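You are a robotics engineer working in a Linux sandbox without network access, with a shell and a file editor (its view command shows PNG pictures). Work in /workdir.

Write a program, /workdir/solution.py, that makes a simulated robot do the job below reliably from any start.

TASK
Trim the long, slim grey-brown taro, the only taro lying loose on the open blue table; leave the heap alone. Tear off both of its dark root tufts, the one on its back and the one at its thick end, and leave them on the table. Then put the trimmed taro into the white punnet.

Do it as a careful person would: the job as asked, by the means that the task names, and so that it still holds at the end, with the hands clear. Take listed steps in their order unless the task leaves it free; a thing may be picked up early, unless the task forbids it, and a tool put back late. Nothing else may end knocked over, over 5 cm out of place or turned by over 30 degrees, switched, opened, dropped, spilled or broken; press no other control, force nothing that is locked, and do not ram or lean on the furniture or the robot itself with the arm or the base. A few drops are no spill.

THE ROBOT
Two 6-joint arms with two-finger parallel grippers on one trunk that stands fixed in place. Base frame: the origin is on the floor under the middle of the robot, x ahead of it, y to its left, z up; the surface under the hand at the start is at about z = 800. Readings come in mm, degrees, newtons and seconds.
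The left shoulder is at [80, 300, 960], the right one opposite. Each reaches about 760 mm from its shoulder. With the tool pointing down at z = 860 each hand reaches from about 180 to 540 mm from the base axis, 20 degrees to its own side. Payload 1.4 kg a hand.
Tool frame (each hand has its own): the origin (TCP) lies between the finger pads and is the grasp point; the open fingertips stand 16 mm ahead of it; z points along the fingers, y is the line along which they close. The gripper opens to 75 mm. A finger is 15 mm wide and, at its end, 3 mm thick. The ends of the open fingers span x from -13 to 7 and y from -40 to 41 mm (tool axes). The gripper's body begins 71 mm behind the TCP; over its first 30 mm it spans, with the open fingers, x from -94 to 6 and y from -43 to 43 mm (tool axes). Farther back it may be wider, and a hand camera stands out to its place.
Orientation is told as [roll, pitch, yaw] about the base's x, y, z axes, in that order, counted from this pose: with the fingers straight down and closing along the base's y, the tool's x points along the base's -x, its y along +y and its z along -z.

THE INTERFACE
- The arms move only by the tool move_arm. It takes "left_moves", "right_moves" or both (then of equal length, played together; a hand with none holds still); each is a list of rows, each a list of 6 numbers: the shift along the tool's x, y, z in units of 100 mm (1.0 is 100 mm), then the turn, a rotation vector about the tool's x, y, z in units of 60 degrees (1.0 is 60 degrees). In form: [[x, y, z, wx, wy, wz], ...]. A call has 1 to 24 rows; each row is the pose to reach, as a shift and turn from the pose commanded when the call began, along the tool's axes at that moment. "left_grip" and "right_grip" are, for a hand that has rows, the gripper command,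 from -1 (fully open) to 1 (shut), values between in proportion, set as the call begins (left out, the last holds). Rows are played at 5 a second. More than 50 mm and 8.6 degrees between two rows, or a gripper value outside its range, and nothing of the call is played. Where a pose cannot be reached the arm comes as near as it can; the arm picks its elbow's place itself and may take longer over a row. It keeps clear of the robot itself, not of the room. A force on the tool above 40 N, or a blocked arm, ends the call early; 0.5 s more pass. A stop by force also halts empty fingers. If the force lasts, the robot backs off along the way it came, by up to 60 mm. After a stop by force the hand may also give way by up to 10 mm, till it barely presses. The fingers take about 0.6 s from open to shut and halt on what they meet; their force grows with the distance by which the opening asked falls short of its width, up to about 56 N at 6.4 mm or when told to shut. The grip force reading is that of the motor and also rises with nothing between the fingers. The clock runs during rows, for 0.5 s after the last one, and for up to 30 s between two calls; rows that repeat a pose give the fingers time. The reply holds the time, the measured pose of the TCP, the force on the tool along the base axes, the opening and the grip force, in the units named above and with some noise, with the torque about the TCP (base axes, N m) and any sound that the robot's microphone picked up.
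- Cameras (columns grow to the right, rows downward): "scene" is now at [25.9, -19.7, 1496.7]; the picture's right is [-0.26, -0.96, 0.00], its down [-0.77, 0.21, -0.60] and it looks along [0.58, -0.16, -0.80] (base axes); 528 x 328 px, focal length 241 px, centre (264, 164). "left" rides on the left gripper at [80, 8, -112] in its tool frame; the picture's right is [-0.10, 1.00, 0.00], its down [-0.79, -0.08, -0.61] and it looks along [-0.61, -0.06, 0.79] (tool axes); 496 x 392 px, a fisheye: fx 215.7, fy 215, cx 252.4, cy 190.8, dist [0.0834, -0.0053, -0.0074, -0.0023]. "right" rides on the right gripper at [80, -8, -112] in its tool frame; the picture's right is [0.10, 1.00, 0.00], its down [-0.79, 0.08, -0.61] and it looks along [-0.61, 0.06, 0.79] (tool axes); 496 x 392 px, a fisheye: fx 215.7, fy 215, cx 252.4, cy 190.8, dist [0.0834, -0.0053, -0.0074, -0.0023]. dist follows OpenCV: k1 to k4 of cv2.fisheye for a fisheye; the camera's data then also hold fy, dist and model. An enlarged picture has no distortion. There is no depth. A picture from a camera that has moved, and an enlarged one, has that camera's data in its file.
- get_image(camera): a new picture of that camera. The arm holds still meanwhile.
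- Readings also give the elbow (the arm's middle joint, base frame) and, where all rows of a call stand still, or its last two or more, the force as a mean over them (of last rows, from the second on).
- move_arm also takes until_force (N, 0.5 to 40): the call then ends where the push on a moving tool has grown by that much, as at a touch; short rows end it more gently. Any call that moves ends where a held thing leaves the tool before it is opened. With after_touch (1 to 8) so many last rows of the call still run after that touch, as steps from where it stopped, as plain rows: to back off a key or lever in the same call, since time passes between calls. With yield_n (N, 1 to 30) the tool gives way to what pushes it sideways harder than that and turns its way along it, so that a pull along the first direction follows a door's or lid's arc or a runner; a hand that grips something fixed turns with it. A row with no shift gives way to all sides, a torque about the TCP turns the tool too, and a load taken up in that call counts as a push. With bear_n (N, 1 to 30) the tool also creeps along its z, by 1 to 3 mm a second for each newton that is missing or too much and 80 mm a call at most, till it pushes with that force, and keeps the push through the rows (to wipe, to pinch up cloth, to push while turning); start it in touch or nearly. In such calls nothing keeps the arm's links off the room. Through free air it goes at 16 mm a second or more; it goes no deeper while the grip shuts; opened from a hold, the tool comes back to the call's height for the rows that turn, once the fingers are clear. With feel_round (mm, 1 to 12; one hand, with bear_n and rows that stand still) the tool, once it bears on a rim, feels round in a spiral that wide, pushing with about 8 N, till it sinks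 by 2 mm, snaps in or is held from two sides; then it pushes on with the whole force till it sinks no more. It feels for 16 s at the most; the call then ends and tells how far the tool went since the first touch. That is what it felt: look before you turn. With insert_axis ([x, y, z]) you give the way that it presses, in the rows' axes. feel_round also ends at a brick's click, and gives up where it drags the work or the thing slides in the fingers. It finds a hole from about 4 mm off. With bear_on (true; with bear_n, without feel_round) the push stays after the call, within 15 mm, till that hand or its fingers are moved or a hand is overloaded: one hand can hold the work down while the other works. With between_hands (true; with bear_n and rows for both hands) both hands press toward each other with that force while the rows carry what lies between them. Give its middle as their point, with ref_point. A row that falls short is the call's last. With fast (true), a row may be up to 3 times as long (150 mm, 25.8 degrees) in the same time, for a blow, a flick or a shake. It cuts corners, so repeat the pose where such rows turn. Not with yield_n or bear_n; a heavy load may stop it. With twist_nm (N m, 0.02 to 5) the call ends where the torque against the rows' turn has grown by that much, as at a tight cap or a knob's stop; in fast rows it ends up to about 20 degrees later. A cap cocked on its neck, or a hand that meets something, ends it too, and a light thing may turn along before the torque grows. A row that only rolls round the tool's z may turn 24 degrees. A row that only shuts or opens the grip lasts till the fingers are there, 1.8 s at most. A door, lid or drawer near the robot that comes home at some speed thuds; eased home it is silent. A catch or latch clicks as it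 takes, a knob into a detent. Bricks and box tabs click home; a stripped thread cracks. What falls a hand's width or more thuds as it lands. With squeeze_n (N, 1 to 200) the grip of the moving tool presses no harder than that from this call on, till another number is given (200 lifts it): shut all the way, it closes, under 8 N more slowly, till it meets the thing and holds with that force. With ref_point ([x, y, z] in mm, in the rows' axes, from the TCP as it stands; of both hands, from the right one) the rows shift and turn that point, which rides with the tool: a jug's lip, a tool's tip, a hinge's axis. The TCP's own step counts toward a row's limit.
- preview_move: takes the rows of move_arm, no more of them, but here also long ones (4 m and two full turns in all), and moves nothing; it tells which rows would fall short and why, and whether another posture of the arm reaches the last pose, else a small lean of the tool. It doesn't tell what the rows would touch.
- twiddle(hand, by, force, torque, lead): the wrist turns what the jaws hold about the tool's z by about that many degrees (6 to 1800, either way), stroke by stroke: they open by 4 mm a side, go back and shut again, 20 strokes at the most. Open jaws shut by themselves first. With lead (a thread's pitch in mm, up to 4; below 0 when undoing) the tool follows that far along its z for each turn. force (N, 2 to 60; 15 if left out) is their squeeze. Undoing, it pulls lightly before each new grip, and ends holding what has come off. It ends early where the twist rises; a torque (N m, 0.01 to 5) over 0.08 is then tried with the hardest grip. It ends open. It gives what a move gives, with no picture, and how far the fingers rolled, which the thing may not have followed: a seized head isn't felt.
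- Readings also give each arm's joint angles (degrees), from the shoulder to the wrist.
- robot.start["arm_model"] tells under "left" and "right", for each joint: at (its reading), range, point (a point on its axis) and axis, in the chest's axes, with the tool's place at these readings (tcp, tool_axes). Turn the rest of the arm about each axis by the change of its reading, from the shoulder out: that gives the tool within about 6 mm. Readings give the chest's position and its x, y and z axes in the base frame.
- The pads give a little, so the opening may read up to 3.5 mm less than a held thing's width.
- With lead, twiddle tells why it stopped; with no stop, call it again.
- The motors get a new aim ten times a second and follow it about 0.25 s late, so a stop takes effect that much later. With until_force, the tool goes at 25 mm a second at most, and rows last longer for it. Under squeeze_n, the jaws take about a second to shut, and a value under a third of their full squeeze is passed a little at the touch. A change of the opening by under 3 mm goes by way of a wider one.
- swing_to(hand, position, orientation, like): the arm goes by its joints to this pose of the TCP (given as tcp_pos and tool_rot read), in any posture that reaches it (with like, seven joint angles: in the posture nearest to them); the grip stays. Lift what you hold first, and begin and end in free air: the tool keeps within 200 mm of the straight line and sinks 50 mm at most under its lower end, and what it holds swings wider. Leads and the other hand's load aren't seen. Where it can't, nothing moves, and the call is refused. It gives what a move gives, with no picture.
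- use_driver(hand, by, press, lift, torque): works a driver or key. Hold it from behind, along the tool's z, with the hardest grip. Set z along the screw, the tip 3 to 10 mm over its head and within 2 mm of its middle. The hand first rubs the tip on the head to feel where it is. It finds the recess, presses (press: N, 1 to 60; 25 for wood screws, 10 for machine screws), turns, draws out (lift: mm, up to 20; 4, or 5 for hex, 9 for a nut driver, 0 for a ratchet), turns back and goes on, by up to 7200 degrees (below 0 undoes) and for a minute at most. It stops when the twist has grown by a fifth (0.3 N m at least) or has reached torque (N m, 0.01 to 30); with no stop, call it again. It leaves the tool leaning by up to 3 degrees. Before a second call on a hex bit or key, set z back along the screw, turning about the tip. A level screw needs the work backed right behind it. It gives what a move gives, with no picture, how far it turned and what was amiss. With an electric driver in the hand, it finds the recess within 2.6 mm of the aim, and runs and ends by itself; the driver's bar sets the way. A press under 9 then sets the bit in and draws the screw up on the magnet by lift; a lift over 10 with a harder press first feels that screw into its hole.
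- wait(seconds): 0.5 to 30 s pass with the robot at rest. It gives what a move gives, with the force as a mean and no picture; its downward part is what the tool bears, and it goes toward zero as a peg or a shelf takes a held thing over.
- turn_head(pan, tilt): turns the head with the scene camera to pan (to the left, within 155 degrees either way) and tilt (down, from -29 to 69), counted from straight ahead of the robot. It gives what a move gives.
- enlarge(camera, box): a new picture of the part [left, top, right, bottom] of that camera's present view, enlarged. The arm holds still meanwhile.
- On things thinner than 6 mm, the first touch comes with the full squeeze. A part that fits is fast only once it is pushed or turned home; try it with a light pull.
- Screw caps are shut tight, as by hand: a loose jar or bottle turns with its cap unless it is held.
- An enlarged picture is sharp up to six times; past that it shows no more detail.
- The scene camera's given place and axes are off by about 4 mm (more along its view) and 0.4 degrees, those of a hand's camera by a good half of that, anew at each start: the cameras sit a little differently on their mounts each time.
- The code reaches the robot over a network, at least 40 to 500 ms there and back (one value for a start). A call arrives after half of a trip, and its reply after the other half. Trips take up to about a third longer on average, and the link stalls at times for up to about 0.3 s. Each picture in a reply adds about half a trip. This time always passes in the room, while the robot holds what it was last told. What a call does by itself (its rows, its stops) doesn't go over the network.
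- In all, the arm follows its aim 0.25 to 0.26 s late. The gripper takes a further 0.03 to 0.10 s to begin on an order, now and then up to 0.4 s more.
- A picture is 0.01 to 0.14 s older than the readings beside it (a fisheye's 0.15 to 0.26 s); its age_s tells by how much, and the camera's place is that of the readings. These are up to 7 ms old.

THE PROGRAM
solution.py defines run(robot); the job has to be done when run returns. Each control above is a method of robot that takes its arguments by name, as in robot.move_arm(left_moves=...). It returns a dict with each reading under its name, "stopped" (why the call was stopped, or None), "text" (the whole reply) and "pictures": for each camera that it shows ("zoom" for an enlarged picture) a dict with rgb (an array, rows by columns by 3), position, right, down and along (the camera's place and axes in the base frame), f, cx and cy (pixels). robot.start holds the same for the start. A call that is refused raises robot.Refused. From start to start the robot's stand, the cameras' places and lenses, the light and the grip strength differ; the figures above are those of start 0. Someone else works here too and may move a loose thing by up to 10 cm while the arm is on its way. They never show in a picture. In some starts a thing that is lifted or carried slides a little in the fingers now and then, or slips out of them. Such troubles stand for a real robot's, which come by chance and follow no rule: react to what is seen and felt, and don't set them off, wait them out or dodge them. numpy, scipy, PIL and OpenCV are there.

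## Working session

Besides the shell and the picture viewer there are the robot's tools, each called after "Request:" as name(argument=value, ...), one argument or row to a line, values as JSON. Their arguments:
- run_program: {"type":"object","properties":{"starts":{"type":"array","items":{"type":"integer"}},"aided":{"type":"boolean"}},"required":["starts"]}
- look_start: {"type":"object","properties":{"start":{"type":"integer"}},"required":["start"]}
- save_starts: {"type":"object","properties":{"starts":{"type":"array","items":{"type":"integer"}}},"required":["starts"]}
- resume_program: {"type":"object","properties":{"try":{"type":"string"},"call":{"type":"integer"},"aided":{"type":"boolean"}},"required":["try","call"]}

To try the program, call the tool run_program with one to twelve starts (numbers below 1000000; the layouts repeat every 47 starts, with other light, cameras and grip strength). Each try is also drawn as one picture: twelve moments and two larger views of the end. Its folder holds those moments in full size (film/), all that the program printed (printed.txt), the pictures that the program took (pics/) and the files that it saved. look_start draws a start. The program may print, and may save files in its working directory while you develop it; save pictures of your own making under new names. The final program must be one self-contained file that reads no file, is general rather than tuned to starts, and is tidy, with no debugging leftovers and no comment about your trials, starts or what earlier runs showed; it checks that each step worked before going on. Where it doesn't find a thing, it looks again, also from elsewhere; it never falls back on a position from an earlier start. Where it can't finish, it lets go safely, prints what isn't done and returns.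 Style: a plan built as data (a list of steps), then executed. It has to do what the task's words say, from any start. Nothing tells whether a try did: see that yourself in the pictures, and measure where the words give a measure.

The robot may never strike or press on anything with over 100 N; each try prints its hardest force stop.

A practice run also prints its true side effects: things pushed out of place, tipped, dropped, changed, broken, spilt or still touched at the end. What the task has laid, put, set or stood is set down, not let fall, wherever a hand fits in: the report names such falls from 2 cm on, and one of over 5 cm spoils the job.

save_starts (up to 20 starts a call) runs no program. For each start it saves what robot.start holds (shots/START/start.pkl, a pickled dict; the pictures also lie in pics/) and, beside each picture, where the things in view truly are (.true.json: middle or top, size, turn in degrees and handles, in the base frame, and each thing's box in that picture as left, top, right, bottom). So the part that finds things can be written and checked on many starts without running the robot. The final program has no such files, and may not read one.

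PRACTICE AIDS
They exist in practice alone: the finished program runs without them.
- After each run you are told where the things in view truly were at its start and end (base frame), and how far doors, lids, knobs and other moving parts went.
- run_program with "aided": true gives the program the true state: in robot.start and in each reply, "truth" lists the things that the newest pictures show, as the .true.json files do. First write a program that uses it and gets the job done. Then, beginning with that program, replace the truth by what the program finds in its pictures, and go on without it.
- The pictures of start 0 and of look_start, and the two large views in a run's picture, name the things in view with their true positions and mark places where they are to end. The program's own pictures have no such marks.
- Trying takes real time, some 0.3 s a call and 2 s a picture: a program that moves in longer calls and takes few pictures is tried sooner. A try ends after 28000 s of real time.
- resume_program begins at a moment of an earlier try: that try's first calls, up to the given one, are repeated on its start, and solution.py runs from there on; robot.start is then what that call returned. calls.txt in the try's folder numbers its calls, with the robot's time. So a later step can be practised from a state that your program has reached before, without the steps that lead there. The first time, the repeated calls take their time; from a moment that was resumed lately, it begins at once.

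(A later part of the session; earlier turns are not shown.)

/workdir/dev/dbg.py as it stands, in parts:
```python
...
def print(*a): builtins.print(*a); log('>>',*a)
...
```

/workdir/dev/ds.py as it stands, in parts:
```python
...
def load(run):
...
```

```bash
cd /workdir/dev; cat p4_things.py
```

```text
# ------------------------------------------------------------------ the things

def blobs(mask, smallest):
    """The connected parts of mask that have at least smallest pixels."""
    count, labels, stats, _ = cv2.connectedComponentsWithStats(mask.astype(np.uint8))
    return [labels == i for i in range(1, count) if stats[i, cv2.CC_STAT_AREA] >= smallest]


def morph(mask, operation, radius):
    return cv2.morphologyEx(mask.astype(np.uint8), operation, disc(radius)) > 0


def pixels_of(mask):
    return np.argwhere(mask)[:, ::-1].astype(np.float32)


def find_lumps(view, bluest, smallest, largest, bare_around):
    """Places of the dark things on the open table whose outline covers so many square millimetres."""
    blueness, brightness = view.tones(0.9)
    places = []
    for part in blobs((blueness < bluest) & (brightness < 115), 8):
        place = view.on_level(pixels_of(part).mean(0), TABLE_Z + 12)
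        scale = view.scale(place)
        if smallest < part.sum() / scale ** 2 < largest and np.linalg.norm(place[:2]) < 850:
            around = morph(part, cv2.MORPH_DILATE, 20 * scale) & ~morph(part, cv2.MORPH_DILATE, 6 * scale)
            dark = np.percentile(brightness[part], 35) < 0.6 * np.percentile(brightness[around], 75)
            if dark and (blueness[around] > 0.1).mean() > bare_around:
                places.append(place)
    return places


class Patch(View):
    """The surroundings of a point at a fixed scale, with maps of what is brown and of root fibres."""

    SCALE, RADIUS, FIBROUS = 2.5, 60, 0.3

    def __init__(self, view, point):
        sight = point - view.pose.p
        right = unit(np.cross(view.pose.R[:, 1], sight))
        half = int(self.SCALE * self.RADIUS)
        super().__init__({"rgb": np.zeros((2 * half, 2 * half, 3)), "f": self.SCALE * np.linalg.norm(sight),
                          "cx": half, "cy": half, "right": right, "down": np.cross(unit(sight), right),
                          "along": unit(sight), "position": view.pose.p})
        source = view.project(self.pose.p + 100 * self.rays(self.pixels()))
        self.rgb = sample(blur(view.rgb, max(0.3, 0.4 * view.scale(point) / self.SCALE)), source)
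        shown = morph(sample(np.ones(view.rgb.shape[:2]), source) > 0.99, cv2.MORPH_ERODE, 5)
        self.brown = morph(self.tones()[0] < -0.25, cv2.MORPH_OPEN, 1)
        shade = blur(np.log(self.rgb[..., :2].mean(2) + 6), 0.5)
        lines = cv2.morphologyEx(shade, cv2.MORPH_CLOSE, disc(3)) - cv2.morphologyEx(shade, cv2.MORPH_OPEN, disc(3))
        self.fibres = blur(np.minimum(lines, 0.8) * shown * morph(self.brown, cv2.MORPH_DILATE, 3), 5)

    @classmethod
    def take(cls, camera, point):
        return cls(camera.closeup(point, cls.RADIUS), point)

    def fibres_at(self, points):
        u, v = np.clip(np.round(self.project(points)), 0, self.size - 1).astype(int).T
        return self.fibres[v, u]

    def has_fibres(self):
        """Whether a tuft lies at the middle."""
        return self.fibres[np.linalg.norm(self.pixels() - self.centre, axis=-1) < 12 * self.SCALE].max() > 0.2

    def skin_outline(self):
        """The outline, without tufts, of the tuber nearest to the middle, or None."""
        fibrous = self.fibres > self.FIBROUS
        filled = morph(self.brown | fibrous, cv2.MORPH_CLOSE, 2)
        parts = blobs(morph(filled, cv2.MORPH_OPEN, 4.5 * self.SCALE), 500 * self.SCALE ** 2)
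        if not parts:
            return None
        solid = min(parts, key=lambda part: np.linalg.norm(pixels_of(part).mean(0) - self.centre))
        skin = blobs(morph(solid & ~fibrous, cv2.MORPH_OPEN, 6), 40 * self.SCALE ** 2)
        return cv2.convexHull(pixels_of(np.any(skin, 0)))[:, 0] if skin else None

    def clump_ray(self, point):
        """The line of sight to the middle of the fibres round point."""
        pixels = self.pixels()
        near = np.linalg.norm(pixels - self.project(point), axis=-1) < 18 * self.SCALE
        weights = near * np.clip(self.fibres - 0.7 * self.FIBROUS, 0, 0.1) + 1e-12
        return self.rays(np.tensordot(weights, pixels) / weights.sum())


def triangulate(patches, point):
    """The middle of the clump of fibres near point."""
    for _ in range(4):
        across = [np.eye(3) - np.outer(ray, ray) for ray in (patch.clump_ray(point) for patch in patches)]
        point = point + np.linalg.solve(sum(across) + 0.001 * np.eye(3),
                                        sum(a @ (patch.pose.p - point) for a, patch in zip(across, patches)))
    return point


class Taro:
    """The tuber's body, lying level. Its frame has x towards the thick end and z up."""

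    def __init__(self, frame, length, radius):
        self.frame, self.length, self.radius = frame, length, radius
        self.centre, self.axis = frame.p, frame.R[:, 0]
        self.heading = azimuth_of(self.axis)
        self.halves = np.array([length / 2, radius, radius])

    @classmethod
    def measure(cls, patch, height=None, heading=None):
        """The tuber in patch, or None. It lies on the table unless height is given; heading tells its ends apart."""
        outline = patch.skin_outline()
        if outline is None:
            return None
        radius = 20.0
        for _ in range(4):
            flat = patch.on_level(outline, height or TABLE_Z + radius)
            m = cv2.moments((flat - flat[0])[:, :2].astype(np.float32))
            centre = flat[0] + np.array([m["m10"], m["m01"], 0]) / m["m00"]
            sight = centre - patch.pose.p
            stretch = sight[:2] / sight[2] * radius / 2  # a slanting view draws the outline out along it
            spread = np.array([[m["mu20"], m["mu11"]], [m["mu11"], m["mu02"]]]) / m["m00"]
            variances, axes = np.linalg.eigh(spread - np.outer(stretch, stretch))
            across, along = 2 * np.sqrt(np.clip(variances, 1, 1e3))
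            radius = (radius + across) / 2
        x, y = axis = axes[:, 1]
        if heading is None:
            taper = m["mu30"] * x ** 3 + 3 * m["mu21"] * x * x * y + 3 * m["mu12"] * x * y * y + m["mu03"] * y ** 3
            flip = taper > 0
        else:
            flip = abs(wrapped(azimuth_of(axis) - heading)) > 90
        plausible = 12 < radius < 27 and 1.1 * radius < along < 45
        return cls(level_pose(centre, azimuth_of(axis) + 180 * flip), 2 * along, radius) if plausible else None

    def moved(self, motion):
        return Taro(motion @ self.frame, self.length, self.radius)

    def surface(self, beyond=0.0):
        return self.frame.outer(BALL * (self.halves + beyond))

    def hides(self, points, eye):
        """Whether the body lies between points and eye."""
        start, end = self.frame.inner(points) / self.halves, self.frame.inner(eye) / self.halves
        way = unit(end - start)
        nearest = start + way * np.maximum(0, -(start * way).sum(-1, keepdims=True))
        return np.linalg.norm(nearest, axis=-1) < 0.8

    def find_tufts(self, patches):
        """The root tufts on or right beside the body that all patches show."""
        local = block(-self.halves - 14, self.halves + 14, 2)
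        off_skin = np.linalg.norm(local, axis=1) * (1 - 1 / (np.linalg.norm(local / self.halves, axis=1) + 1e-6))
        points = self.frame.outer(local[(2 < off_skin) & (off_skin < 13)])
        points = points[points[:, 2] > TABLE_Z + 4]
        votes = np.min([patch.fibres_at(points) * ~self.hides(points, patch.pose.p) for patch in patches], 0)
        tufts = []
        while votes.max() > Patch.FIBROUS:
            seed = points[votes.argmax()]
            place = triangulate(patches, seed)
            votes[(np.linalg.norm(points - place, axis=1) < 24) | (np.linalg.norm(points - seed, axis=1) < 12)] = 0
            local = self.frame.inner(place)
            if all(np.linalg.norm(local - tuft.local) > 15 for tuft in tufts):
                normal = unit(local / self.halves)
                tufts.append(Tuft("end" if normal[0] > 0.5 else "back", local, normal))
        return tufts


Tuft = namedtuple("Tuft", "kind local normal")  # its middle and the way it stands out, in the taro's frame


class Punnet:
    """The white punnet. Its frame is on the table under its middle."""

    HEIGHT, FLOOR = 55.0, 4.0

    def __init__(self, frame, halves):
        self.frame, self.halves = frame, halves
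        self.centre = frame.p
        self.walls = np.vstack([self.rim(0), self.rim(8), self.rim(6, 0.7), self.rim(8, 0.4), self.rim(10, 0.1)])

    @classmethod
    def candidates(cls, view):
        """The white rectangles of about a punnet's size in view."""
        white = (blur(view.rgb, 0.6).min(2) > 165) & (view.tones(0.6)[0] < 0.2)
        found = []
        for part in blobs(white, 100):
            flat = view.on_level(cv2.convexHull(pixels_of(part))[:, 0], TABLE_Z + cls.HEIGHT)[:, :2].astype(np.float32)
            centre, size, heading = cv2.minAreaRect(flat)
            if 100 < min(size) and max(size) < 240 and cv2.contourArea(flat) > 0.9 * size[0] * size[1]:
                found.append(cls(level_pose([*centre, TABLE_Z], heading), np.array(size) / 2))
        return found

    def rim(self, inset, level=1.0):
        x, y = self.halves - inset
        z = level * self.HEIGHT
        return self.frame.outer(wire([(x, y, z), (-x, y, z), (-x, -y, z), (x, -y, z)], 6))

    def is_hollow(self, view):
        """Whether a shaded wall shows within the far half of the rim."""
        away = (self.centre - view.pose.p) * (1, 1, 0)
        rim, wall = (np.median(sample(view.tones()[1], view.project(ring[(ring - self.centre) @ away > 0])[None]))
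                     for ring in (self.rim(4), self.rim(20)))
        return wall < 0.92 * rim

    def is_in_place(self, view):
        """Whether no table shows where the rim should be."""
        blueness, brightness = (sample(tone, view.project(self.rim(7))[None]) for tone in view.tones())
        return ((blueness > 0.2) & (brightness > 90)).mean() < 0.1

    def contents(self, view):
        """The places of the brown things in it, with the areas of their outlines, the largest first."""
        blueness, brightness = view.tones()
        inside = np.abs(self.frame.inner(view.on_level(view.pixels(), TABLE_Z + self.HEIGHT)))[..., :2] < self.halves
        scale = view.scale(self.centre)
        parts = blobs(inside.all(-1) & (blueness < -0.25) & (brightness < 140), 100 * scale ** 2)
        return [(view.on_level(pixels_of(part).mean(0), TABLE_Z + 22), part.sum() / scale ** 2)
                for part in sorted(parts, key=np.sum, reverse=True)]
```

```bash
cd /workdir/dev; cat p5_space.py
```

```text
# ------------------------------------------------------------------ grasps and ways

Load = namedtuple("Load", "points rest")  # its shape in the tool frame, and a tool pose that sets it on the table
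Pinch = namedtuple("Pinch", "pose pull")

PINCH_OPENING = 40.0
TUFT_RADIUS = 15.0


def holding_grasps(taro):
    """From the thin end with the camera above the taro, which leaves its back and thick end free."""
    for swerve in (0, -6, 6, -12, 12):
        yield taro.frame @ Pose((-9.5, 0, 3.3), tool_axes(swerve - 1.5, 56, 180))


def carrying_grasps(taro, slopes, rolls=(0,), swerves=(0, -12, 12, -24, 24)):
    """Across the middle, from either end."""
    for slope, swerve in ranked(slopes, swerves):
        for end, roll in itertools.product((180, 0), rolls):
            yield (taro.frame @ Pose((0, 0, 0.5), tool_axes(end + swerve, slope, roll))).backed(4)


def pinches(taro, tuft):
    """Ways to get the pads round the root of a tuft and to pull it off, the best first."""
    if tuft.kind == "back":
        lean = np.degrees(np.arctan2(-tuft.normal[1], tuft.normal[2]))
        frame = taro.frame @ Pose(tuft.local, turn([np.radians(lean), 0, 0]))
        for slope, swerve, upright, depth in ranked((27, 36, 48), (0, -8, 8, -18, 18), (0, 14, 28), (7, 9)):
            axes = turn([-np.radians(np.clip(lean, -upright, upright)), 0, 0]) @ tool_axes(180 + swerve, slope)
            yield Pinch((frame @ Pose((2.6, 0, 1.6), axes)).backed(depth), frame.R @ unit(np.array([0.15, 0, 1])))
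    else:
        frame = taro.frame @ level_pose(tuft.local, azimuth_of(tuft.normal) - 5)
        for slope, swerve in ranked((40, 33, 50, 62), (0, -6, 6, -12, 12, -20, 20)):
            pose = frame @ Pose((5.9, 0, 0), tool_axes(180 + swerve, slope)) @ Pose((7, 0, -8), np.eye(3))
            yield Pinch(pose, unit(-pose.R[:, 2] * (1, 1, 0.3)))


class Workspace:
    """What lies on the table, and moves that keep clear of it."""

    CELL = 5.0

    def __init__(self, rig):
        self.rig = rig
        self.taro = self.punnet = self.distances = None
        self.loose_tufts = []

    def chart(self, view):
        """Note how far each place is from the table's edge and from things other than the taro."""
        xy = TableMap.CORNER + self.CELL * np.dstack(np.meshgrid(np.arange(140), np.arange(220)))
        pixels = view.project(np.dstack([xy, np.full(xy.shape[:2], TABLE_Z)]))
        bare = sample(view.tones()[0], pixels) > 0.15
        if self.taro:
            bare |= np.linalg.norm(xy - self.taro.centre[:2], axis=-1) < self.taro.length
        bare = morph(morph(bare, cv2.MORPH_OPEN, 1), cv2.MORPH_CLOSE, 3)
        self.distances = self.CELL * cv2.distanceTransform(bare.astype(np.uint8), cv2.DIST_L2, 5)

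    def room(self, place):
        """The radius of bare table round place."""
        charted = sample(self.distances, (place[None, None, :2] - TableMap.CORNER) / self.CELL).item()
        return min([charted] + [np.linalg.norm((place - tuft)[:2]) - TUFT_RADIUS for tuft in self.loose_tufts])

    def gauge(self, hand, opening=None, other_pose=None, spare=0.0, also=()):
        """A function that tells by how much hand at a pose is clear of the table, the things and the other hand."""
        other, shape = self.rig.other(hand), hand.shape(opening)
        obstacles = [(cKDTree((other_pose or other.pose).outer(other.shape())), 2.0)]
        if self.punnet:
            obstacles.append((cKDTree(self.punnet.walls), 10.0 + spare))
        if self.loose_tufts:
            obstacles.append((cKDTree(self.loose_tufts), TUFT_RADIUS + 4 + spare))
        obstacles += [(cKDTree(points), 0.0) for points in also]

        def clearance(pose):
            points = pose.outer(shape)
            gaps = [tree.query(points, distance_upper_bound=60)[0].min() - margin for tree, margin in obstacles]
            return min(points[:, 2].min() - TABLE_Z, *gaps)
        return clearance

    @staticmethod
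    def can_approach(hand, pose, clearance, margin=2.0):
        """Whether hand can reach pose along its fingers without touching anything."""
        return (all(clearance(pose.backed(distance)) > 0 for distance in (0, 25, 60))
                and all(hand.posture_for(pose.backed(distance), margin) is not None for distance in (0, 60)))

    def first_approachable(self, hand, poses, opening=None):
        clearance = self.gauge(hand, opening)
        return next((pose for pose in poses if self.can_approach(hand, pose, clearance)), None)

    def travel(self, hand, goal, step=25.0):
        """Go to goal by the lowest way that is clear."""
        lying = self.taro and not any(h.load for h in self.rig.hands if h is hand)
        clearance = self.gauge(hand, also=[self.taro.surface(14)] if lying else [])
        start = hand.pose
        needed = min(10, clearance(start), clearance(goal)) - 3
        for lift, way in itertools.product((None, 0, 30, 70, 120), (hand.line, hand.sweep)):
            top = max(start.p[2], goal.p[2]) + (lift or 0)
            stops = [] if lift is None else [pose.raised(top - pose.p[2]) for pose in (start, goal)]
            path = [hand.q]
            for stop in stops + [goal]:
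                leg = way(path[-1], stop, step)
                if leg is None or min(clearance(hand.pose_at(q)) for q in leg) < needed:
                    break
                path += leg
            else:
                return hand.follow(path[1:])
        raise Trouble(f"the {hand.side} hand has no clear way to {np.round(goal.p)}")
```

```bash
cd /workdir/dev; cat p6_job.py
```

```text
# ------------------------------------------------------------------ the job

class Job:
    """The steps of the job. Each checks its outcome and raises Trouble if it has not worked."""

    def __init__(self, robot):
        self.rig = Rig(robot)
        self.head, self.left, self.right = self.rig.head, self.rig.left, self.rig.right
        self.space = Workspace(self.rig)
        self.tufts = []
        self.trimmed = self.packed = False
        self.grasp_width = 0.0

    @property
    def taro(self):
        return self.space.taro

    # Looking

    def cameras(self):
        """Cameras with a fresh view of the table, each from another place than the one before."""
        self.head.picture()
        yield self.head
        for hand in self.rig.hands:
            self.space.travel(hand, hand.home.shifted((-70, 90 * hand.outward, 70)))
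        self.head.picture()
        yield self.head
        for hand in self.rig.hands:
            self.space.travel(hand, Pose((380, 140 * hand.outward, 960), tool_axes(0, 85)))
            hand.look()
            yield hand.camera
            self.park(hand)

    def find_punnet(self, camera):
        for rough in Punnet.candidates(camera.view):
            if np.linalg.norm(rough.centre - self.right.chain.points[0]) < Hand.REACH + 60:
                view = camera.closeup(rough.centre + 25 * UP, 140)
                for punnet in Punnet.candidates(view):
                    if punnet.is_hollow(view) and np.linalg.norm(punnet.centre - rough.centre) < 40:
                        return punnet
        return None

    def find_taro(self, camera):
        last = self.taro.centre if self.taro else np.zeros(3)
        for place in sorted(find_lumps(camera.view, -0.1, 700, 4500, 0.55), key=lambda lump: np.linalg.norm(lump - last)):
            taro = Taro.measure(Patch.take(camera, place))
            if taro:
                return taro
        return None

    def note_loose_tufts(self):
        """Add the tufts that the head sees lying on the table to those known."""
        for place in find_lumps(self.head.closeup((480, 0, TABLE_Z), 330), 0.25, 80, 900, 0.85):
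            others = [known for known in self.space.loose_tufts if np.linalg.norm(known - place) > 35]
            if len(others) < len(self.space.loose_tufts) or Patch.take(self.head, place).has_fibres():
                self.space.loose_tufts = others + [place]

    def survey(self):
        """With both hands empty and out of the way, find the punnet and the taro and chart the table."""
        self.withdraw()
        punnet = taro = None
        for camera in self.cameras():
            punnet, taro = punnet or self.find_punnet(camera), taro or self.find_taro(camera)
            self.space.punnet = punnet or self.space.punnet
            self.packed = bool(self.trimmed and punnet and not taro and self.punnet_holds_taro())
            if punnet and (taro or self.packed):
                break
        else:
            raise Trouble(f"the {'taro' if punnet else 'punnet'} is nowhere to be seen")
        self.space.taro, self.space.loose_tufts = taro, []
        self.withdraw()
        self.space.chart(self.head.picture())
        self.note_loose_tufts()
        if not self.rig.map.known.any():
            for x, y, radius in ((470, 170, 140), (470, -60, 140), (*punnet.centre[:2], 190), (520, 50, 320)):
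                self.rig.map.add(self.head.closeup((x, y, TABLE_Z), radius))
            for hand in self.rig.hands:
                hand.look()

    def take_bearings(self, hand):
        """Correct the hand's pose by the table, from a little higher up if it is not recognised from here."""
        if not hand.look():
            pose = hand.pose
            hand.move(pose.raised(30))
            if not hand.look():
                raise Trouble(f"the {hand.side} camera does not recognise the table")
            hand.move(pose)

    def resight(self, hand):
        """Make sure that the taro still lies ahead of hand, and measure it anew if the camera is above it."""
        patch = Patch.take(hand.camera, self.taro.centre)
        outline = patch.skin_outline()
        if outline is None or np.linalg.norm((outline.min(0) + outline.max(0)) / 2 - patch.centre) > 10 * patch.SCALE:
            raise Trouble("the taro is not where it was")
        if patch.pose.R[2, 2] < -0.9:
            self.space.taro = Taro.measure(patch) or self.taro

    def examine(self):
        """Measure the taro in the left hand and the tufts on it."""
        self.check_grip(self.left)
        self.left.look()
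        expected = self.left.pose.outer(self.left.load.points.mean(0))
        above = Patch.take(self.left.camera, expected)
        taro = Taro.measure(above, expected[2], azimuth_of(self.left.pose.R[:, 2]))
        if taro is None or np.linalg.norm(taro.centre - expected) > 15:
            raise Trouble("the taro has slid in the left hand")
        self.space.taro = taro
        self.tufts = taro.find_tufts([above, Patch.take(self.head, taro.centre)])

    def punnet_holds_taro(self):
        view = self.head.closeup(self.space.punnet.centre + 25 * UP, 130)
        return any(area > 750 for _, area in self.space.punnet.contents(view))

    # Taking and letting go

    def park(self, hand):
        if np.linalg.norm(hand.pose.p - hand.home.p) > 40:
            self.space.travel(hand, hand.home)

    def check_grip(self, hand):
        if hand.opening < 0.7 * self.grasp_width:
            hand.load = None
            raise Trouble(f"the taro has slipped out of the {hand.side} hand")

    def take(self, hand, choose):
        """Close in on the taro and grip it; choose gives the grasp for the taro as last seen."""
        def grasp():
            pose = choose(self.taro)
            if pose is None:
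                raise Trouble(f"the {hand.side} hand cannot get at the taro")
            return pose

        self.space.travel(hand, grasp().backed(60).raised(15))
        self.take_bearings(hand)
        self.resight(hand)
        hand.settle(grasp().backed(45), within=2, step=12)
        hand.look()
        self.resight(hand)
        pose = grasp()
        hand.settle(pose, step=6)
        hand.look()
        hand.settle(pose)
        self.grasp_width = hand.grip(0)
        if not -12 < self.grasp_width - 2 * self.taro.radius < 12:
            raise Trouble(f"the {hand.side} hand has missed the taro")
        hand.load = Load(pose.inner(self.taro.surface()), hand.pose)

    def carry(self, hand, goal, lift=12.0):
        """Lift the taro a little and set it on the table again with the tool at goal."""
        hand.move(hand.pose.raised(lift), 5)
        self.space.travel(hand, goal.raised(lift), 12)
        hand.look()
        self.check_grip(hand)
        hand.settle(goal.raised(lift), within=3)
        hand.lower(goal)
        hand.load = hand.load._replace(rest=goal)

    def let_go(self, hand, opening=Hand.FULL_OPENING):
        """Set down whatever hand holds, open it and draw it back."""
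        if hand.load and hand.opening > 5:
            rest = hand.load.rest
            if np.linalg.norm(hand.pose.p - rest.p) > 15:
                self.space.travel(hand, rest.raised(15), 15)
            hand.lower(rest)
        hand.load = None
        if hand.opening < opening - 5:
            hand.grip(opening)
        if hand.pose.p[2] < TABLE_Z + 65:
            hand.move(hand.pose.backed(25).raised(35), 8)

    def withdraw(self):
        """Leave both hands open, empty and parked."""
        for hand in (self.right, self.left):
            self.let_go(hand, min(Hand.FULL_OPENING, max(PINCH_OPENING, hand.opening + 22)))
            self.park(hand)
            if hand.opening < Hand.FULL_OPENING - 2:
                hand.grip(Hand.FULL_OPENING)

    def spots(self, taro, headings):
        """Motions that take taro to a bare place in front of the robot, the smallest first."""
        goals = [level_pose((x, y, taro.centre[2]), heading)
                 for x, y, heading in itertools.product(range(320, 541, 20), range(30, 191, 40), headings)]
        goals = [goal for goal in goals if self.space.room(goal.p) > 75]
        goals.sort(key=lambda goal: np.linalg.norm(goal.p - taro.centre) + 4 * abs(azimuth_of(goal.R[:, 0]) - headings[0]))
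        return [goal @ taro.frame.inverse() for goal in goals]

    def fetch(self, choose):
        """Move the taro, with either hand, until choose finds a grasp for it."""
        for _ in range(3):
            if choose(self.taro):
                return
            hand, grasp, motion = self.plan_fetch(choose)
            offset, goal = self.taro.frame.inverse() @ grasp, motion @ grasp
            self.take(hand, lambda taro: taro.frame @ offset)
            self.carry(hand, goal)
            self.survey()
        raise Trouble("the taro stays out of reach")

    def plan_fetch(self, choose):
        raise Trouble("no fetch")

    # Trimming

    def holding_grasp(self, taro):
        return self.space.first_approachable(self.left, holding_grasps(taro))

    def hold(self):
        self.fetch(self.holding_grasp)
        self.take(self.left, self.holding_grasp)
        self.examine()

    def tuft(self, kind):
        return next((tuft for tuft in self.tufts if tuft.kind == kind), None)

    def choose_pinch(self, tuft, motion=None, best=None, spare=0.0):
        """The first of the best pinches that the right hand can make once the taro has been given motion."""
        motion = motion or Pose(np.zeros(3), np.eye(3))
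        clearance = self.space.gauge(self.right, PINCH_OPENING, motion @ self.left.pose, spare)
        for pinch in itertools.islice(pinches(self.taro.moved(motion), tuft), best):
            if self.space.can_approach(self.right, pinch.pose, clearance, 2 + spare / 2):
                return pinch
        return None

    def shift_held(self, suits, lift=12.0):
        """Carry the held taro to the nearest spot for whose motion suits is true; False if there is none."""
        rest = self.left.pose.raised(self.left.load.rest.p[2] - self.left.pose.p[2])
        for motion in self.spots(self.taro, (-108, -100, -116)):
            goal = motion @ rest
            if self.left.posture_for(goal, 8) is not None and suits(motion):
                self.carry(self.left, goal, lift)
                self.examine()
                return True
        return False

    def present(self, kind):
        """Have the taro where the right hand can pinch the tuft of that kind well."""
        tuft = self.tuft(kind)
        if tuft is None:
            return
        for best in (6, None):
            if self.choose_pinch(tuft, best=best, spare=8):
                return
            if self.shift_held(lambda motion: self.choose_pinch(tuft, motion, best, spare=14)):
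                return
        raise Trouble(f"the {kind} tuft cannot be reached")

    def tear(self, kind):
        """Pinch the tuft of that kind, pull it off with a twist and lay it on the table."""
        tuft, hand = self.tuft(kind), self.right
        if tuft is None:
            return
        pinch = self.choose_pinch(tuft)
        if pinch is None:
            raise Trouble(f"the {kind} tuft cannot be reached")
        hand.grip(PINCH_OPENING)
        self.space.travel(hand, pinch.pose.backed(65).raised(15))
        self.take_bearings(hand)
        hand.settle(pinch.pose.backed(28), within=2, step=12)
        hand.look()
        hand.settle(pinch.pose, step=4)
        hand.look()
        hand.settle(pinch.pose, within=1)
        hand.grip(0)
        attached = self.left.pose.inner(hand.pose.p)
        for stage in range(7):
            stopped = hand.tug(np.r_[12 * pinch.pull, np.radians(8 * (stage < 4)) * pinch.pose.R[:, 2]])
            if stopped or np.linalg.norm(self.left.pose.inner(hand.pose.p) - attached) > 16:
                break
        else:
            raise Trouble(f"the {kind} tuft does not come off")
        hand.move(hand.pose.shifted(-35 * unit(pinch.pose.R[:, 2] * (1, 1, 0)) + 8 * UP), 10)
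        self.lay_aside()

    def lay_aside(self):
        """Lay the tuft in the right hand on a bare part of the table, away from the work."""
        hand = self.right
        places = [np.array([x, y, TABLE_Z + 25]) for x, y in itertools.product(range(300, 501, 20), range(-260, 1, 20))]
        places = [place for place in places if np.linalg.norm(place - self.taro.centre) > 170 and self.space.room(place) > 55]
        places.sort(key=lambda place: np.linalg.norm(place - hand.pose.p) + place[0] / 2)
        clearance = self.space.gauge(hand, PINCH_OPENING, spare=10)
        poses = (Pose(place, tool_axes(azimuth, 50)) for place in places for azimuth in (60, 30))
        rest = next((pose for pose in poses if self.space.can_approach(hand, pose, clearance)), None)
        if rest is None:
            raise Trouble("there is no room for the tuft")
        hand.load = Load((0, 0, 6) + TUFT_RADIUS * BALL, rest) if hand.opening > 5 else None
        self.space.travel(hand, rest.raised(25), 15)
        if hand.load:
            hand.look()
            self.let_go(hand, PINCH_OPENING + 5)
            self.space.loose_tufts.append(np.r_[rest.p[:2], TABLE_Z + 10])

    def confirm(self, kind):
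        """See that the tuft of that kind is gone."""
        if self.tuft(kind) is None:
            return
        before = len(self.tufts)
        self.left.lower(self.left.load.rest)
        self.examine()
        if len(self.tufts) >= before:
            # What lies loose beside the taro stays behind when the taro is lifted away.
            centre = self.taro.centre
            self.shift_held(lambda motion: np.linalg.norm(motion.outer(centre) - centre) > 55, lift=25)
        self.note_loose_tufts()
        if len(self.tufts) >= before:
            raise Trouble(f"the {kind} tuft is still on the taro")

    def release(self):
        """Leave the taro on the table and see from above that it is bare."""
        if self.tufts:
            raise Trouble("the taro is not bare yet")
        self.let_go(self.left, 70)
        self.left.look()
        above = Patch.take(self.left.camera, self.taro.centre)
        taro = Taro.measure(above)
        if taro is None:
            raise Trouble("the taro has rolled away")
        self.space.taro = taro
        if taro.find_tufts([above]):
            raise Trouble("the taro is not bare yet")
        self.trimmed = True
        self.park(self.left)

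    # Packing

    def packing_grasp(self, taro):
        return self.space.first_approachable(self.right, carrying_grasps(taro, (45, 38, 55)), Hand.FULL_OPENING)

    def pick_up(self):
        self.fetch(self.packing_grasp)
        self.right.grip(Hand.FULL_OPENING)
        self.take(self.right, self.packing_grasp)

    def choose_placing(self):
        """A tool pose that sets the taro on the floor of the punnet."""
        hand, punnet = self.right, self.space.punnet
        held_at = np.degrees(np.arcsin(-hand.load.rest.R[2, 2]))
        bearing = azimuth_of(punnet.centre - hand.chain.points[0])
        clearance = self.space.gauge(hand, self.grasp_width + 18, spare=-3)
        for swerve, tip, farther in ranked((-8, 2, -18, 14, -30, 30), (0, 5, -5, 12, -12), (10, 0, 20, -10)):
            axes = tool_axes(bearing + swerve, held_at + tip)
            points = hand.load.points @ axes.T
            middle = punnet.centre + farther * unit(axes[:, 2] * (1, 1, 0)) - points.mean(0) * (1, 1, 0)
            pose = Pose(middle + (punnet.FLOOR + 1.5 - points[:, 2].min()) * UP, axes)
            if all(clearance(pose.raised(z)) > 0 and hand.posture_for(pose.raised(z)) is not None for z in (0, 35, 70)):
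                return pose
        raise Trouble("the right hand cannot reach into the punnet")

    def pack(self):
        """Carry the taro over the rim and set it down in the punnet."""
        hand = self.right
        self.check_grip(hand)
        self.space.travel(hand, hand.load.rest.raised(15), 8)
        punnet, pose = self.space.punnet, self.choose_placing()
        over = pose.raised(punnet.HEIGHT + 11)
        for stop in (over.shifted(-130 * unit(pose.R[:, 2] * (1, 1, 0))), over):
            self.space.travel(hand, stop, 20)
            hand.look()
            self.check_grip(hand)
            if not punnet.is_in_place(self.head.closeup(punnet.centre + 25 * UP, 130)):
                raise Trouble("the punnet is not where it was")
        hand.settle(over, within=2)
        hand.lower(pose)
        hand.load, self.space.taro = None, None
        hand.grip(self.grasp_width + 18)
        hand.move(over.raised(10), 10)

    def verify(self):
        self.withdraw()
        self.head.picture()
        self.space.punnet = self.find_punnet(self.head) or self.space.punnet
        if not self.punnet_holds_taro():
            raise Trouble("the taro is not in the punnet")
        self.space.loose_tufts = []
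        self.note_loose_tufts()
        print(f"The trimmed taro is in the punnet; tufts seen on the table: {len(self.space.loose_tufts)} of 2.")


# ------------------------------------------------------------------ the plan

# A step is left out once the job has reached the state named by unless; after trouble the plan resumes at back_to.
Step = namedtuple("Step", "name action arguments unless back_to", defaults=((), None, "survey the table"))

PLAN = [
    Step("survey the table", Job.survey),
    Step("hold the taro", Job.hold, unless="trimmed"),
    Step("present the back tuft", Job.present, ["back"], "trimmed"),
    Step("tear off the back tuft", Job.tear, ["back"], "trimmed"),
    Step("check the back", Job.confirm, ["back"], "trimmed"),
    Step("present the end tuft", Job.present, ["end"], "trimmed"),
    Step("tear off the end tuft", Job.tear, ["end"], "trimmed"),
    Step("check the thick end", Job.confirm, ["end"], "trimmed"),
    Step("let go of the taro", Job.release, unless="trimmed"),
    Step("pick the taro up", Job.pick_up, unless="packed"),
    Step("put the taro into the punnet", Job.pack, unless="packed"),
    Step("check the result", Job.verify),
]
MOST_SETBACKS = 10


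def run(robot):
    job, names = Job(robot), [step.name for step in PLAN]
    index = setbacks = 0
    while index < len(PLAN):
        step = PLAN[index]
        try:
            if not (step.unless and getattr(job, step.unless)):
                step.action(job, *step.arguments)
            index += 1
        except (Trouble, robot.Refused) as trouble:
            print(f"Could not {step.name}: {trouble}.")
            setbacks += 1
            if setbacks > MOST_SETBACKS:
                return
            index = names.index(step.back_to)
```

```bash
cd /workdir/dev; cat dbg.py build.sh o.sh sim.py tr.py sh.py ds.py
```

```text
# ---- development harness
import pickle, time, traceback, builtins
np.set_printoptions(precision=1,suppress=True,linewidth=220)
_out=open('out.txt','w')
def log(*a): builtins.print(*a,file=_out,flush=True)
def print(*a): builtins.print(*a); log('>>',*a)
class Spy:
    def __init__(s,robot):
        s._r=robot; s.start=robot.start; s.Refused=robot.Refused; s.log=[('start',{},robot.start)]; s.notes=[]; s.T={}; s.job=None; s.tag=''
    def __getattr__(s,name):
        f=getattr(s._r,name)
        def g(**kw):
            r=f(**kw); s.log.append((name,kw,{a:b for a,b in r.items() if a!='pictures'}))
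            for t in r.get('truth') or []:
                for k in ('stray','top root','side root','punnet'):
                    if k in t['name']: s.T[k.split()[0]]=(*map(int,t['centre']),int(t['yaw']),t['tilt'])
            if r.get('heard') or r.get('stopped'): log(f'   [{len(s.log)-1}]',r.get('heard') or '',r.get('stopped') or '')
            return r
        return g
SPY=None
def _wrap(cls,name,after=None,before=None):
    f=getattr(cls,name)
    def g(self,*a,**k):
        if before: before(self,*a,**k)
        r=f(self,*a,**k)
        if after: after(self,r,*a,**k)
        return r
    setattr(cls,name,g)
def _n(): return f'   [{len(SPY.log)-1}]'
def _keep(cam,view,*a):
    J=SPY.job
    SPY.notes.append(dict(tag=SPY.tag+' '+cam.name[0],call=len(SPY.log)-1,picture={**view.picture,'rgb':np.clip(view.rgb,0,255).astype(np.uint8)},pose=(view.pose.p,view.pose.R),hands={h.side:(h.pose.p,h.pose.R,h.opening) for h in J.rig.hands} if J else None,truth=SPY.log[-1][2].get('truth')))
def _ang(R): return np.array([azimuth_of(R[:,2]),np.degrees(np.arcsin(-R[2,2]))])
_wrap(Camera,'closeup',_keep)
_wrap(Job,'__init__',lambda s,r,*a: setattr(SPY,'job',s))
_wrap(Hand,'look',lambda s,r: r or log(_n(),s.side,'LOOK FAILED',s.pose.p))
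_wrap(Hand,'calibrate',lambda s,r: log(_n(),s.side,'calib',s.calibrated,s.mount.p))
_wrap(Hand,'grip',lambda s,r,o: log(_n(),s.side,'grip',round(o),'->',r,s.pose.p,_ang(s.pose.R)))
_wrap(Hand,'tug',lambda s,r,t: log(_n(),'tug',s.opening,s.pose.p,s.reading('contact_force')))
_wrap(Job,'examine',lambda s,r: log(_n(),'taro',s.taro.centre,round(s.taro.heading),'L',s.left.pose.p,_ang(s.left.pose.R),s.left.opening,[(t.kind,t.local) for t in s.tufts]))
_wrap(Job,'carry',before=lambda s,h,g,*a,**k: log(_n(),'carry',h.side,g.p,_ang(g.R)))
_wrap(Job,'note_loose_tufts',lambda s,r: log(_n(),'loose',np.round(s.space.loose_tufts).tolist()))
_wrap(Job,'choose_pinch',lambda s,r,t,*a,**k: (a or k) or log(_n(),'pinch',r and (r.pose.p,_ang(r.pose.R),[np.allclose(p.pose.p,r.pose.p) and np.allclose(p.pose.R,r.pose.R) for p in pinches(s.taro,t)].index(True))))
MOVES=[]
_wrap(Hand,'_play',lambda s,r,c,**k: MOVES[-1].update(q1=s.q,stopped=r),lambda s,c,**k: MOVES.append(dict(side=s.side,call=len(SPY.log),q0=s.q,lag0=s.lag,cmd=np.array(c),load=s.load is not None,grip=bool(k),bias=s.bias)))
_wrap(Job,'choose_placing',lambda s,r: log(_n(),'placing',r.p,_ang(r.R),s.space.punnet.centre))
def _step(st):
    def act(job,*a):
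        SPY.tag=st.name[:14]; t=time.process_time(); log(f'== {st.name} [{len(SPY.log)-1}]',SPY.T or '')
        st.action(job,*a)
        if time.process_time()-t>8: log('   cpu',round(time.process_time()-t))
    return st._replace(action=act)
PLAN=[_step(s) for s in PLAN]
_run=run
def run(robot):
    global SPY
    SPY=Spy(robot)
    try: _run(SPY)
    except Exception: log(traceback.format_exc()); builtins.print(traceback.format_exc()[-400:])
    finally: log('END',SPY.T); pickle.dump((SPY.log,SPY.notes,MOVES),open('log.pkl','wb'))
#!/bin/sh
cd /workdir/dev; cat p1_geometry.py p2_pictures.py p3_robot.py p4_things.py p5_space.py p6_job.py "$@" > ../solution.py; python3 -m py_compile ../solution.py; rm -rf ../__pycache__
#!/bin/sh
# o.sh RUN [pattern]: compact log
for d in /workdir/runs/$1; do echo "#### $(basename $d)"; sed -e "s/'punnet': ([^)]*), //; s/array(//g; s/np.float64//g; s/['(),]//g; s/  */ /g" $d/out.txt | grep -E "${2:-.}" | cut -c1-${3:-170}; done
# offline stand-ins for planning tests
from ds import *
for f in ('p3_robot.py','p5_space.py','p6_job.py'): exec(open('/workdir/dev/'+f).read())
from types import SimpleNamespace as NS
def mkjob(run='024_start101'):
    log,notes,_=pickle.load(open(f'/workdir/runs/{run}/log.pkl','rb'))
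    start=log[0][2]
    class R:
        def __init__(s): s.start=start
        def turn_head(s,**k): pass
        def get_image(s,camera): return start
    J=Job(R()); return J,log,notes
import sys,pickle,numpy as np
log,notes,extra=pickle.load(open(f'/workdir/runs/{sys.argv[1]}/log.pkl','rb'))
a=int(sys.argv[2]) if len(sys.argv)>2 else 0; b=int(sys.argv[3]) if len(sys.argv)>3 else 9999
for i,(n,k,r) in enumerate(log):
    if not a<=i<=b: continue
    T={t['name'].split()[-2] if 'tuft' not in t['name'] else t['name'][:4]:(*map(int,t['centre']),int(t['yaw']),t['tilt']) for t in r.get('truth') or [] if 'root' in t['name'] or 'stray' in t['name']}
    s=''
    if 'left_tcp_pos' in r:
        s=' '.join(f"{h[0].upper()} {r[h+'_tcp_pos']} F{r[h+'_contact_force']} w{r[h+'_gripper_width']}" for h in('left','right'))+f" {r.get('stopped') or ''} {r.get('sound','')}"
    print(i,n,[x[:7] for x in k if 'moves' in x] or k.get('camera',''),s,T or '')
import sys,pickle,cv2,numpy as np
def sheet(ims,cols,path='/tmp/m.png',h=330):
    out=[]
    for lab,im in ims:
        im=np.clip(im,0,255).astype(np.uint8)
        if im.ndim==2: im=np.dstack([im]*3)
        if im.shape[1]>im.shape[0]*1.2:
            d=(im.shape[1]-im.shape[0])//2; im=im[:,d:d+im.shape[0]]
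        im=cv2.resize(im,(h,h),interpolation=cv2.INTER_AREA)[...,::-1].copy()
        cv2.putText(im,str(lab),(3,14),0,0.45,(0,255,255),1); out.append(im)
    while len(out)%cols: out.append(np.zeros((h,h,3),np.uint8))
    cv2.imwrite(path,np.vstack([np.hstack(out[i:i+cols]) for i in range(0,len(out),cols)]))
if __name__=='__main__':
    log,notes,extra=pickle.load(open(f'/workdir/runs/{sys.argv[1]}/log.pkl','rb'))
    tags=sys.argv[2:]
    sheet([(f"{n['call']} {n['tag']}",n['picture']['rgb']) for n in notes if not tags or n['tag'] in tags],5)
import pickle,glob,re,os
exec(open('/workdir/dev/p1_geometry.py').read()); exec(open('/workdir/dev/p2_pictures.py').read())
from sh import sheet
np.set_printoptions(precision=1,suppress=True,linewidth=200)
def load(run):
    d=f'/workdir/runs/{run}'
    log,notes,_=pickle.load(open(d+'/log.pkl','rb'))
    txt=open(d+('/out.txt' if os.path.exists(d+'/out.txt') else '/printed.txt')).read()
    m=re.search(r'off \[(.*?)\]',txt); off=np.array(m.group(1).split(),float) if m else np.zeros(3)
    last={}
    for n in notes:
        n['view']=View(n['picture'],Pose(*n['pose']))
        n['cam']='S' if n['pose'][0][2]>1400 else min('LR',key=lambda s:abs(np.linalg.norm(n['hands']['left' if s=='L' else 'right'][0]-n['pose'][0])-140))
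        for key in ('stray','top root','side root','punnet'):
            for t in n['truth'] or []:
                if key in t['name']: last[key.split()[0]]=(np.array(t['centre'])+off,t['yaw'],t['tilt'])
        n['T']=dict(last)
    return notes
R23=['023_start%d'%s for s in (18,43,101,102,104,109)]
R18=[os.path.basename(d) for d in sorted(glob.glob('/workdir/runs/018_*'))]
exec(open('/workdir/dev/p4_things.py').read())
```

```bash
cd /workdir; python3 - <<'E'
import pickle,numpy as np
log,notes,M=pickle.load(open('runs/025_start110/log.pkl','rb'))
s=log[0][2]
for side in('left','right'):
    m=s['arm_model'][side]
    for k,v in m.items(): print(side,k,v)
print([k for k in s])
E
dev/o.sh '025_start110' '.' 170 | head -70
```

```text
left at [-0.14, 26.8, 0.0, 93.23, 59.48, 90.31, -0.36]
left range [[-148.0, 173.0], [-88.0, 118.0], [0.0, 0.0], [2.0, 175.0], [-88.0, 88.0], [2.0, 178.0], [-118.0, 118.0]]
left point [[60.0, 300.0, -40.9], [80.0, 300.0, 0.0], [80.0, 300.0, 0.0], [199.0, 300.3, 235.6], [441.2, 300.9, 165.0], [481.3, 301.0, 91.3], [442.1, 301.1, 55.7]]
left axis [[0.0, 0.0, -1.0], [-0.0024, 1.0, 0.0], [0.0, 0.0, 0.0], [-0.0024, 1.0, 0.0], [-0.0024, 1.0, 0.0], [1.0, 0.0024, 0.0086], [-0.0086, -0.0055, 0.9999]]
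left slides [False, False, False, False, False, False, False]
left tcp [399.2, 302.0, -75.7]
left tool_axes [[-1.0, 0.0039, -0.0085], [0.0038, 1.0, 0.0055], [0.0086, 0.0055, -0.9999]]
right at [0.15, 26.77, 0.0, 93.22, 59.56, 90.49, -0.01]
right range [[-148.0, 173.0], [-88.0, 118.0], [0.0, 0.0], [2.0, 175.0], [-88.0, 88.0], [2.0, 178.0], [-118.0, 118.0]]
right point [[60.0, -300.0, -40.9], [80.0, -299.9, 0.0], [80.0, -299.9, 0.0], [198.9, -299.6, 235.7], [441.1, -299.0, 165.2], [481.2, -298.9, 91.5], [441.9, -299.3, 55.9]]
right axis [[0.0, 0.0, 1.0], [-0.0026, 1.0, 0.0], [0.0, 0.0, 0.0], [-0.0026, 1.0, 0.0], [-0.0026, 1.0, 0.0], [-1.0, -0.0026, -0.0077], [0.0078, -0.0085, -0.9999]]
right slides [False, False, False, False, False, False, False]
right tcp [398.9, -300.5, -75.4]
right tool_axes [[-1.0, -0.0028, -0.0077], [-0.0028, 1.0, -0.0085], [0.0078, -0.0085, -0.9999]]
['stopped', 'text', 'time_s', 'left_tcp_pos', 'left_tool_rot', 'left_contact_force', 'left_ft_torque', 'left_gripper_width', 'left_gripper_force', 'left_joint angles', 'left_elbow', 'right_tcp_pos', 'right_tool_rot', 'right_contact_force', 'right_ft_torque', 'right_gripper_width', 'right_gripper_force', 'right_joint angles', 'right_elbow', 'chest position', 'chest axes', 'head pan, tilt', 'truth', 'pictures', 'arm_model']
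#### 025_start110
== survey the table [4] {stray: 557 126 817 -90 17 top: 558 124 845 -90 17 side: 569 91 823 -90 17}
 [10] loose []
 [16] left calib True [ 81.3 8.7 -113.7]
 [18] right calib True [ 76.3 -8.1 -111.5]
== hold the taro [18] {stray: 557 126 817 -90 17 top: 558 124 845 -90 17 side: 569 91 823 -90 17}
 [30] left grip 0 -> 35.6 [557.8 133.2 822.6] [-93.6 56.3]
 [33] taro [556.5 124.5 819.1] -94 L [557.3 132.9 822.4] [-93.7 56.2] 35.6 [back [-3.8 -0.9 23.2] end [26.3 12.7 3. ]]
== present the back tuft [33] {stray: 556 126 817 -90 17 top: 557 124 845 -90 17 side: 567 91 822 -90 17}
== tear off the back tuft [33] {stray: 556 126 817 -90 17 top: 557 124 845 -90 17 side: 567 91 822 -90 17}
 [33] pinch [555.1 119.6 847. ] [84.5 27. ] 0
 [34] right grip 40 -> 39.9 [ 400.1 -302.7 887.3] [-175.6 86.7]
 [43] right grip 0 -> 21.8 [556.3 119.1 846.6] [84.3 27.2]
 [44] tug 21.4 [554.3 117.6 848.1] [-6.7 -3.9 -0.9]
 [45] tug 20.8 [554.5 115.3 853.3] [-0.1 1.1 -3.2]
 [46] tug 20.5 [552.7 112.2 858.8] [-9.8 -4.6 -3.5]
 [47] pop 
 [47] tug 20.1 [548.2 112.3 878.3] [-10.5 -4.4 -0.9]
 [53] right grip 45 -> 45.2 [458.1 -18.5 825.5] [60.3 50.1]
== check the back [54] {stray: 554 124 817 -89 17 top: 456 -30 807 -83 0 side: 566 90 822 -89 17}
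 [57] taro [555. 122.9 819.1] -94 L [555.7 131.3 822.5] [-94.5 56.1] 35.6 [end [26.3 13.1 3.2]]
 [59] loose [[460.0 -20.0 810.0]]
== present the end tuft [59] {stray: 554 124 817 -89 17 top: 456 -30 807 -83 0 side: 566 90 822 -89 17}
 [59] carry left [542.8 118. 822.6] [-108.7 56.1]
 [74] taro [546.2 108.3 829.4] -108 L [548.9 116.4 832.8] [-103.4 56.8] 35.3 [end [26.4 12.4 2.3]]
== tear off the end tuft [74] {stray: 547 110 827 -104 16 top: 456 -30 807 -83 0 side: 549 73 833 -104 16}
 [74] pinch [552.8 63. 831.5] [97.1 40. ] 1
 [75] right grip 40 -> 40.3 [449.8 -32.4 880.2] [60.4 50. ]
>> Could not tear off the end tuft: the right hand cannot reach [555. 42. 850.].
== survey the table [77] {stray: 547 110 827 -104 16 top: 456 -30 807 -83 0 side: 549 73 833 -104 16}
 [78] right grip 62 -> 62.0 [532.7 2.9 854.2] [102.2 41.8]
>> Could not survey the table: the right hand cannot reach [537. -15. 906.].
== survey the table [78] {stray: 547 110 827 -104 16 top: 456 -30 807 -83 0 side: 549 73 833 -104 16}
 [79] right grip 75 -> 74.9 [537.6 4.9 853.4] [101.1 41.6]
>> Could not survey the table: the right hand cannot reach [541. -13. 905.].
== survey the table [79] {stray: 547 110 827 -104 16 top: 456 -30 807 -83 0 side: 550 73 833 -104 16}
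>> Could not survey the table: the right hand cannot reach [541. -13. 905.].
== survey the table [79] {stray: 547 110 827 -104 16 top: 456 -30 807 -83 0 side: 550 73 833 -104 16}
>> Could not survey the table: the right hand cannot reach [541. -13. 905.].
== survey the table [79] {stray: 547 110 827 -104 16 top: 456 -30 807 -83 0 side: 550 73 833 -104 16}
>> Could not survey the table: the right hand cannot reach [541. -13. 905.].
== survey the table [79] {stray: 547 110 827 -104 16 top: 456 -30 807 -83 0 side: 550 73 833 -104 16}
>> Could not survey the table: the right hand cannot reach [541. -13. 905.].
== survey the table [79] {stray: 547 110 827 -104 16 top: 456 -30 807 -83 0 side: 550 73 833 -104 16}
>> Could not survey the table: the right hand cannot reach [541. -13. 905.].
== survey the table [79] {stray: 547 110 827 -104 16 top: 456 -30 807 -83 0 side: 550 73 833 -104 16}
>> Could not survey the table: the right hand cannot reach [541. -13. 905.].
== survey the table [79] {stray: 547 110 827 -104 16 top: 456 -30 807 -83 0 side: 550 73 833 -104 16}
>> Could not survey the table: the right hand cannot reach [541. -13. 905.].
== survey the table [79] {stray: 547 110 827 -104 16 top: 456 -30 807 -83 0 side: 550 73 833 -104 16}
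>> Could not survey the table: the right hand cannot reach [541. -13. 905.].
END {stray: 547 110 827 -104 16 top: 456 -30 807 -83 0 side: 550 73 833 -104 16}
```

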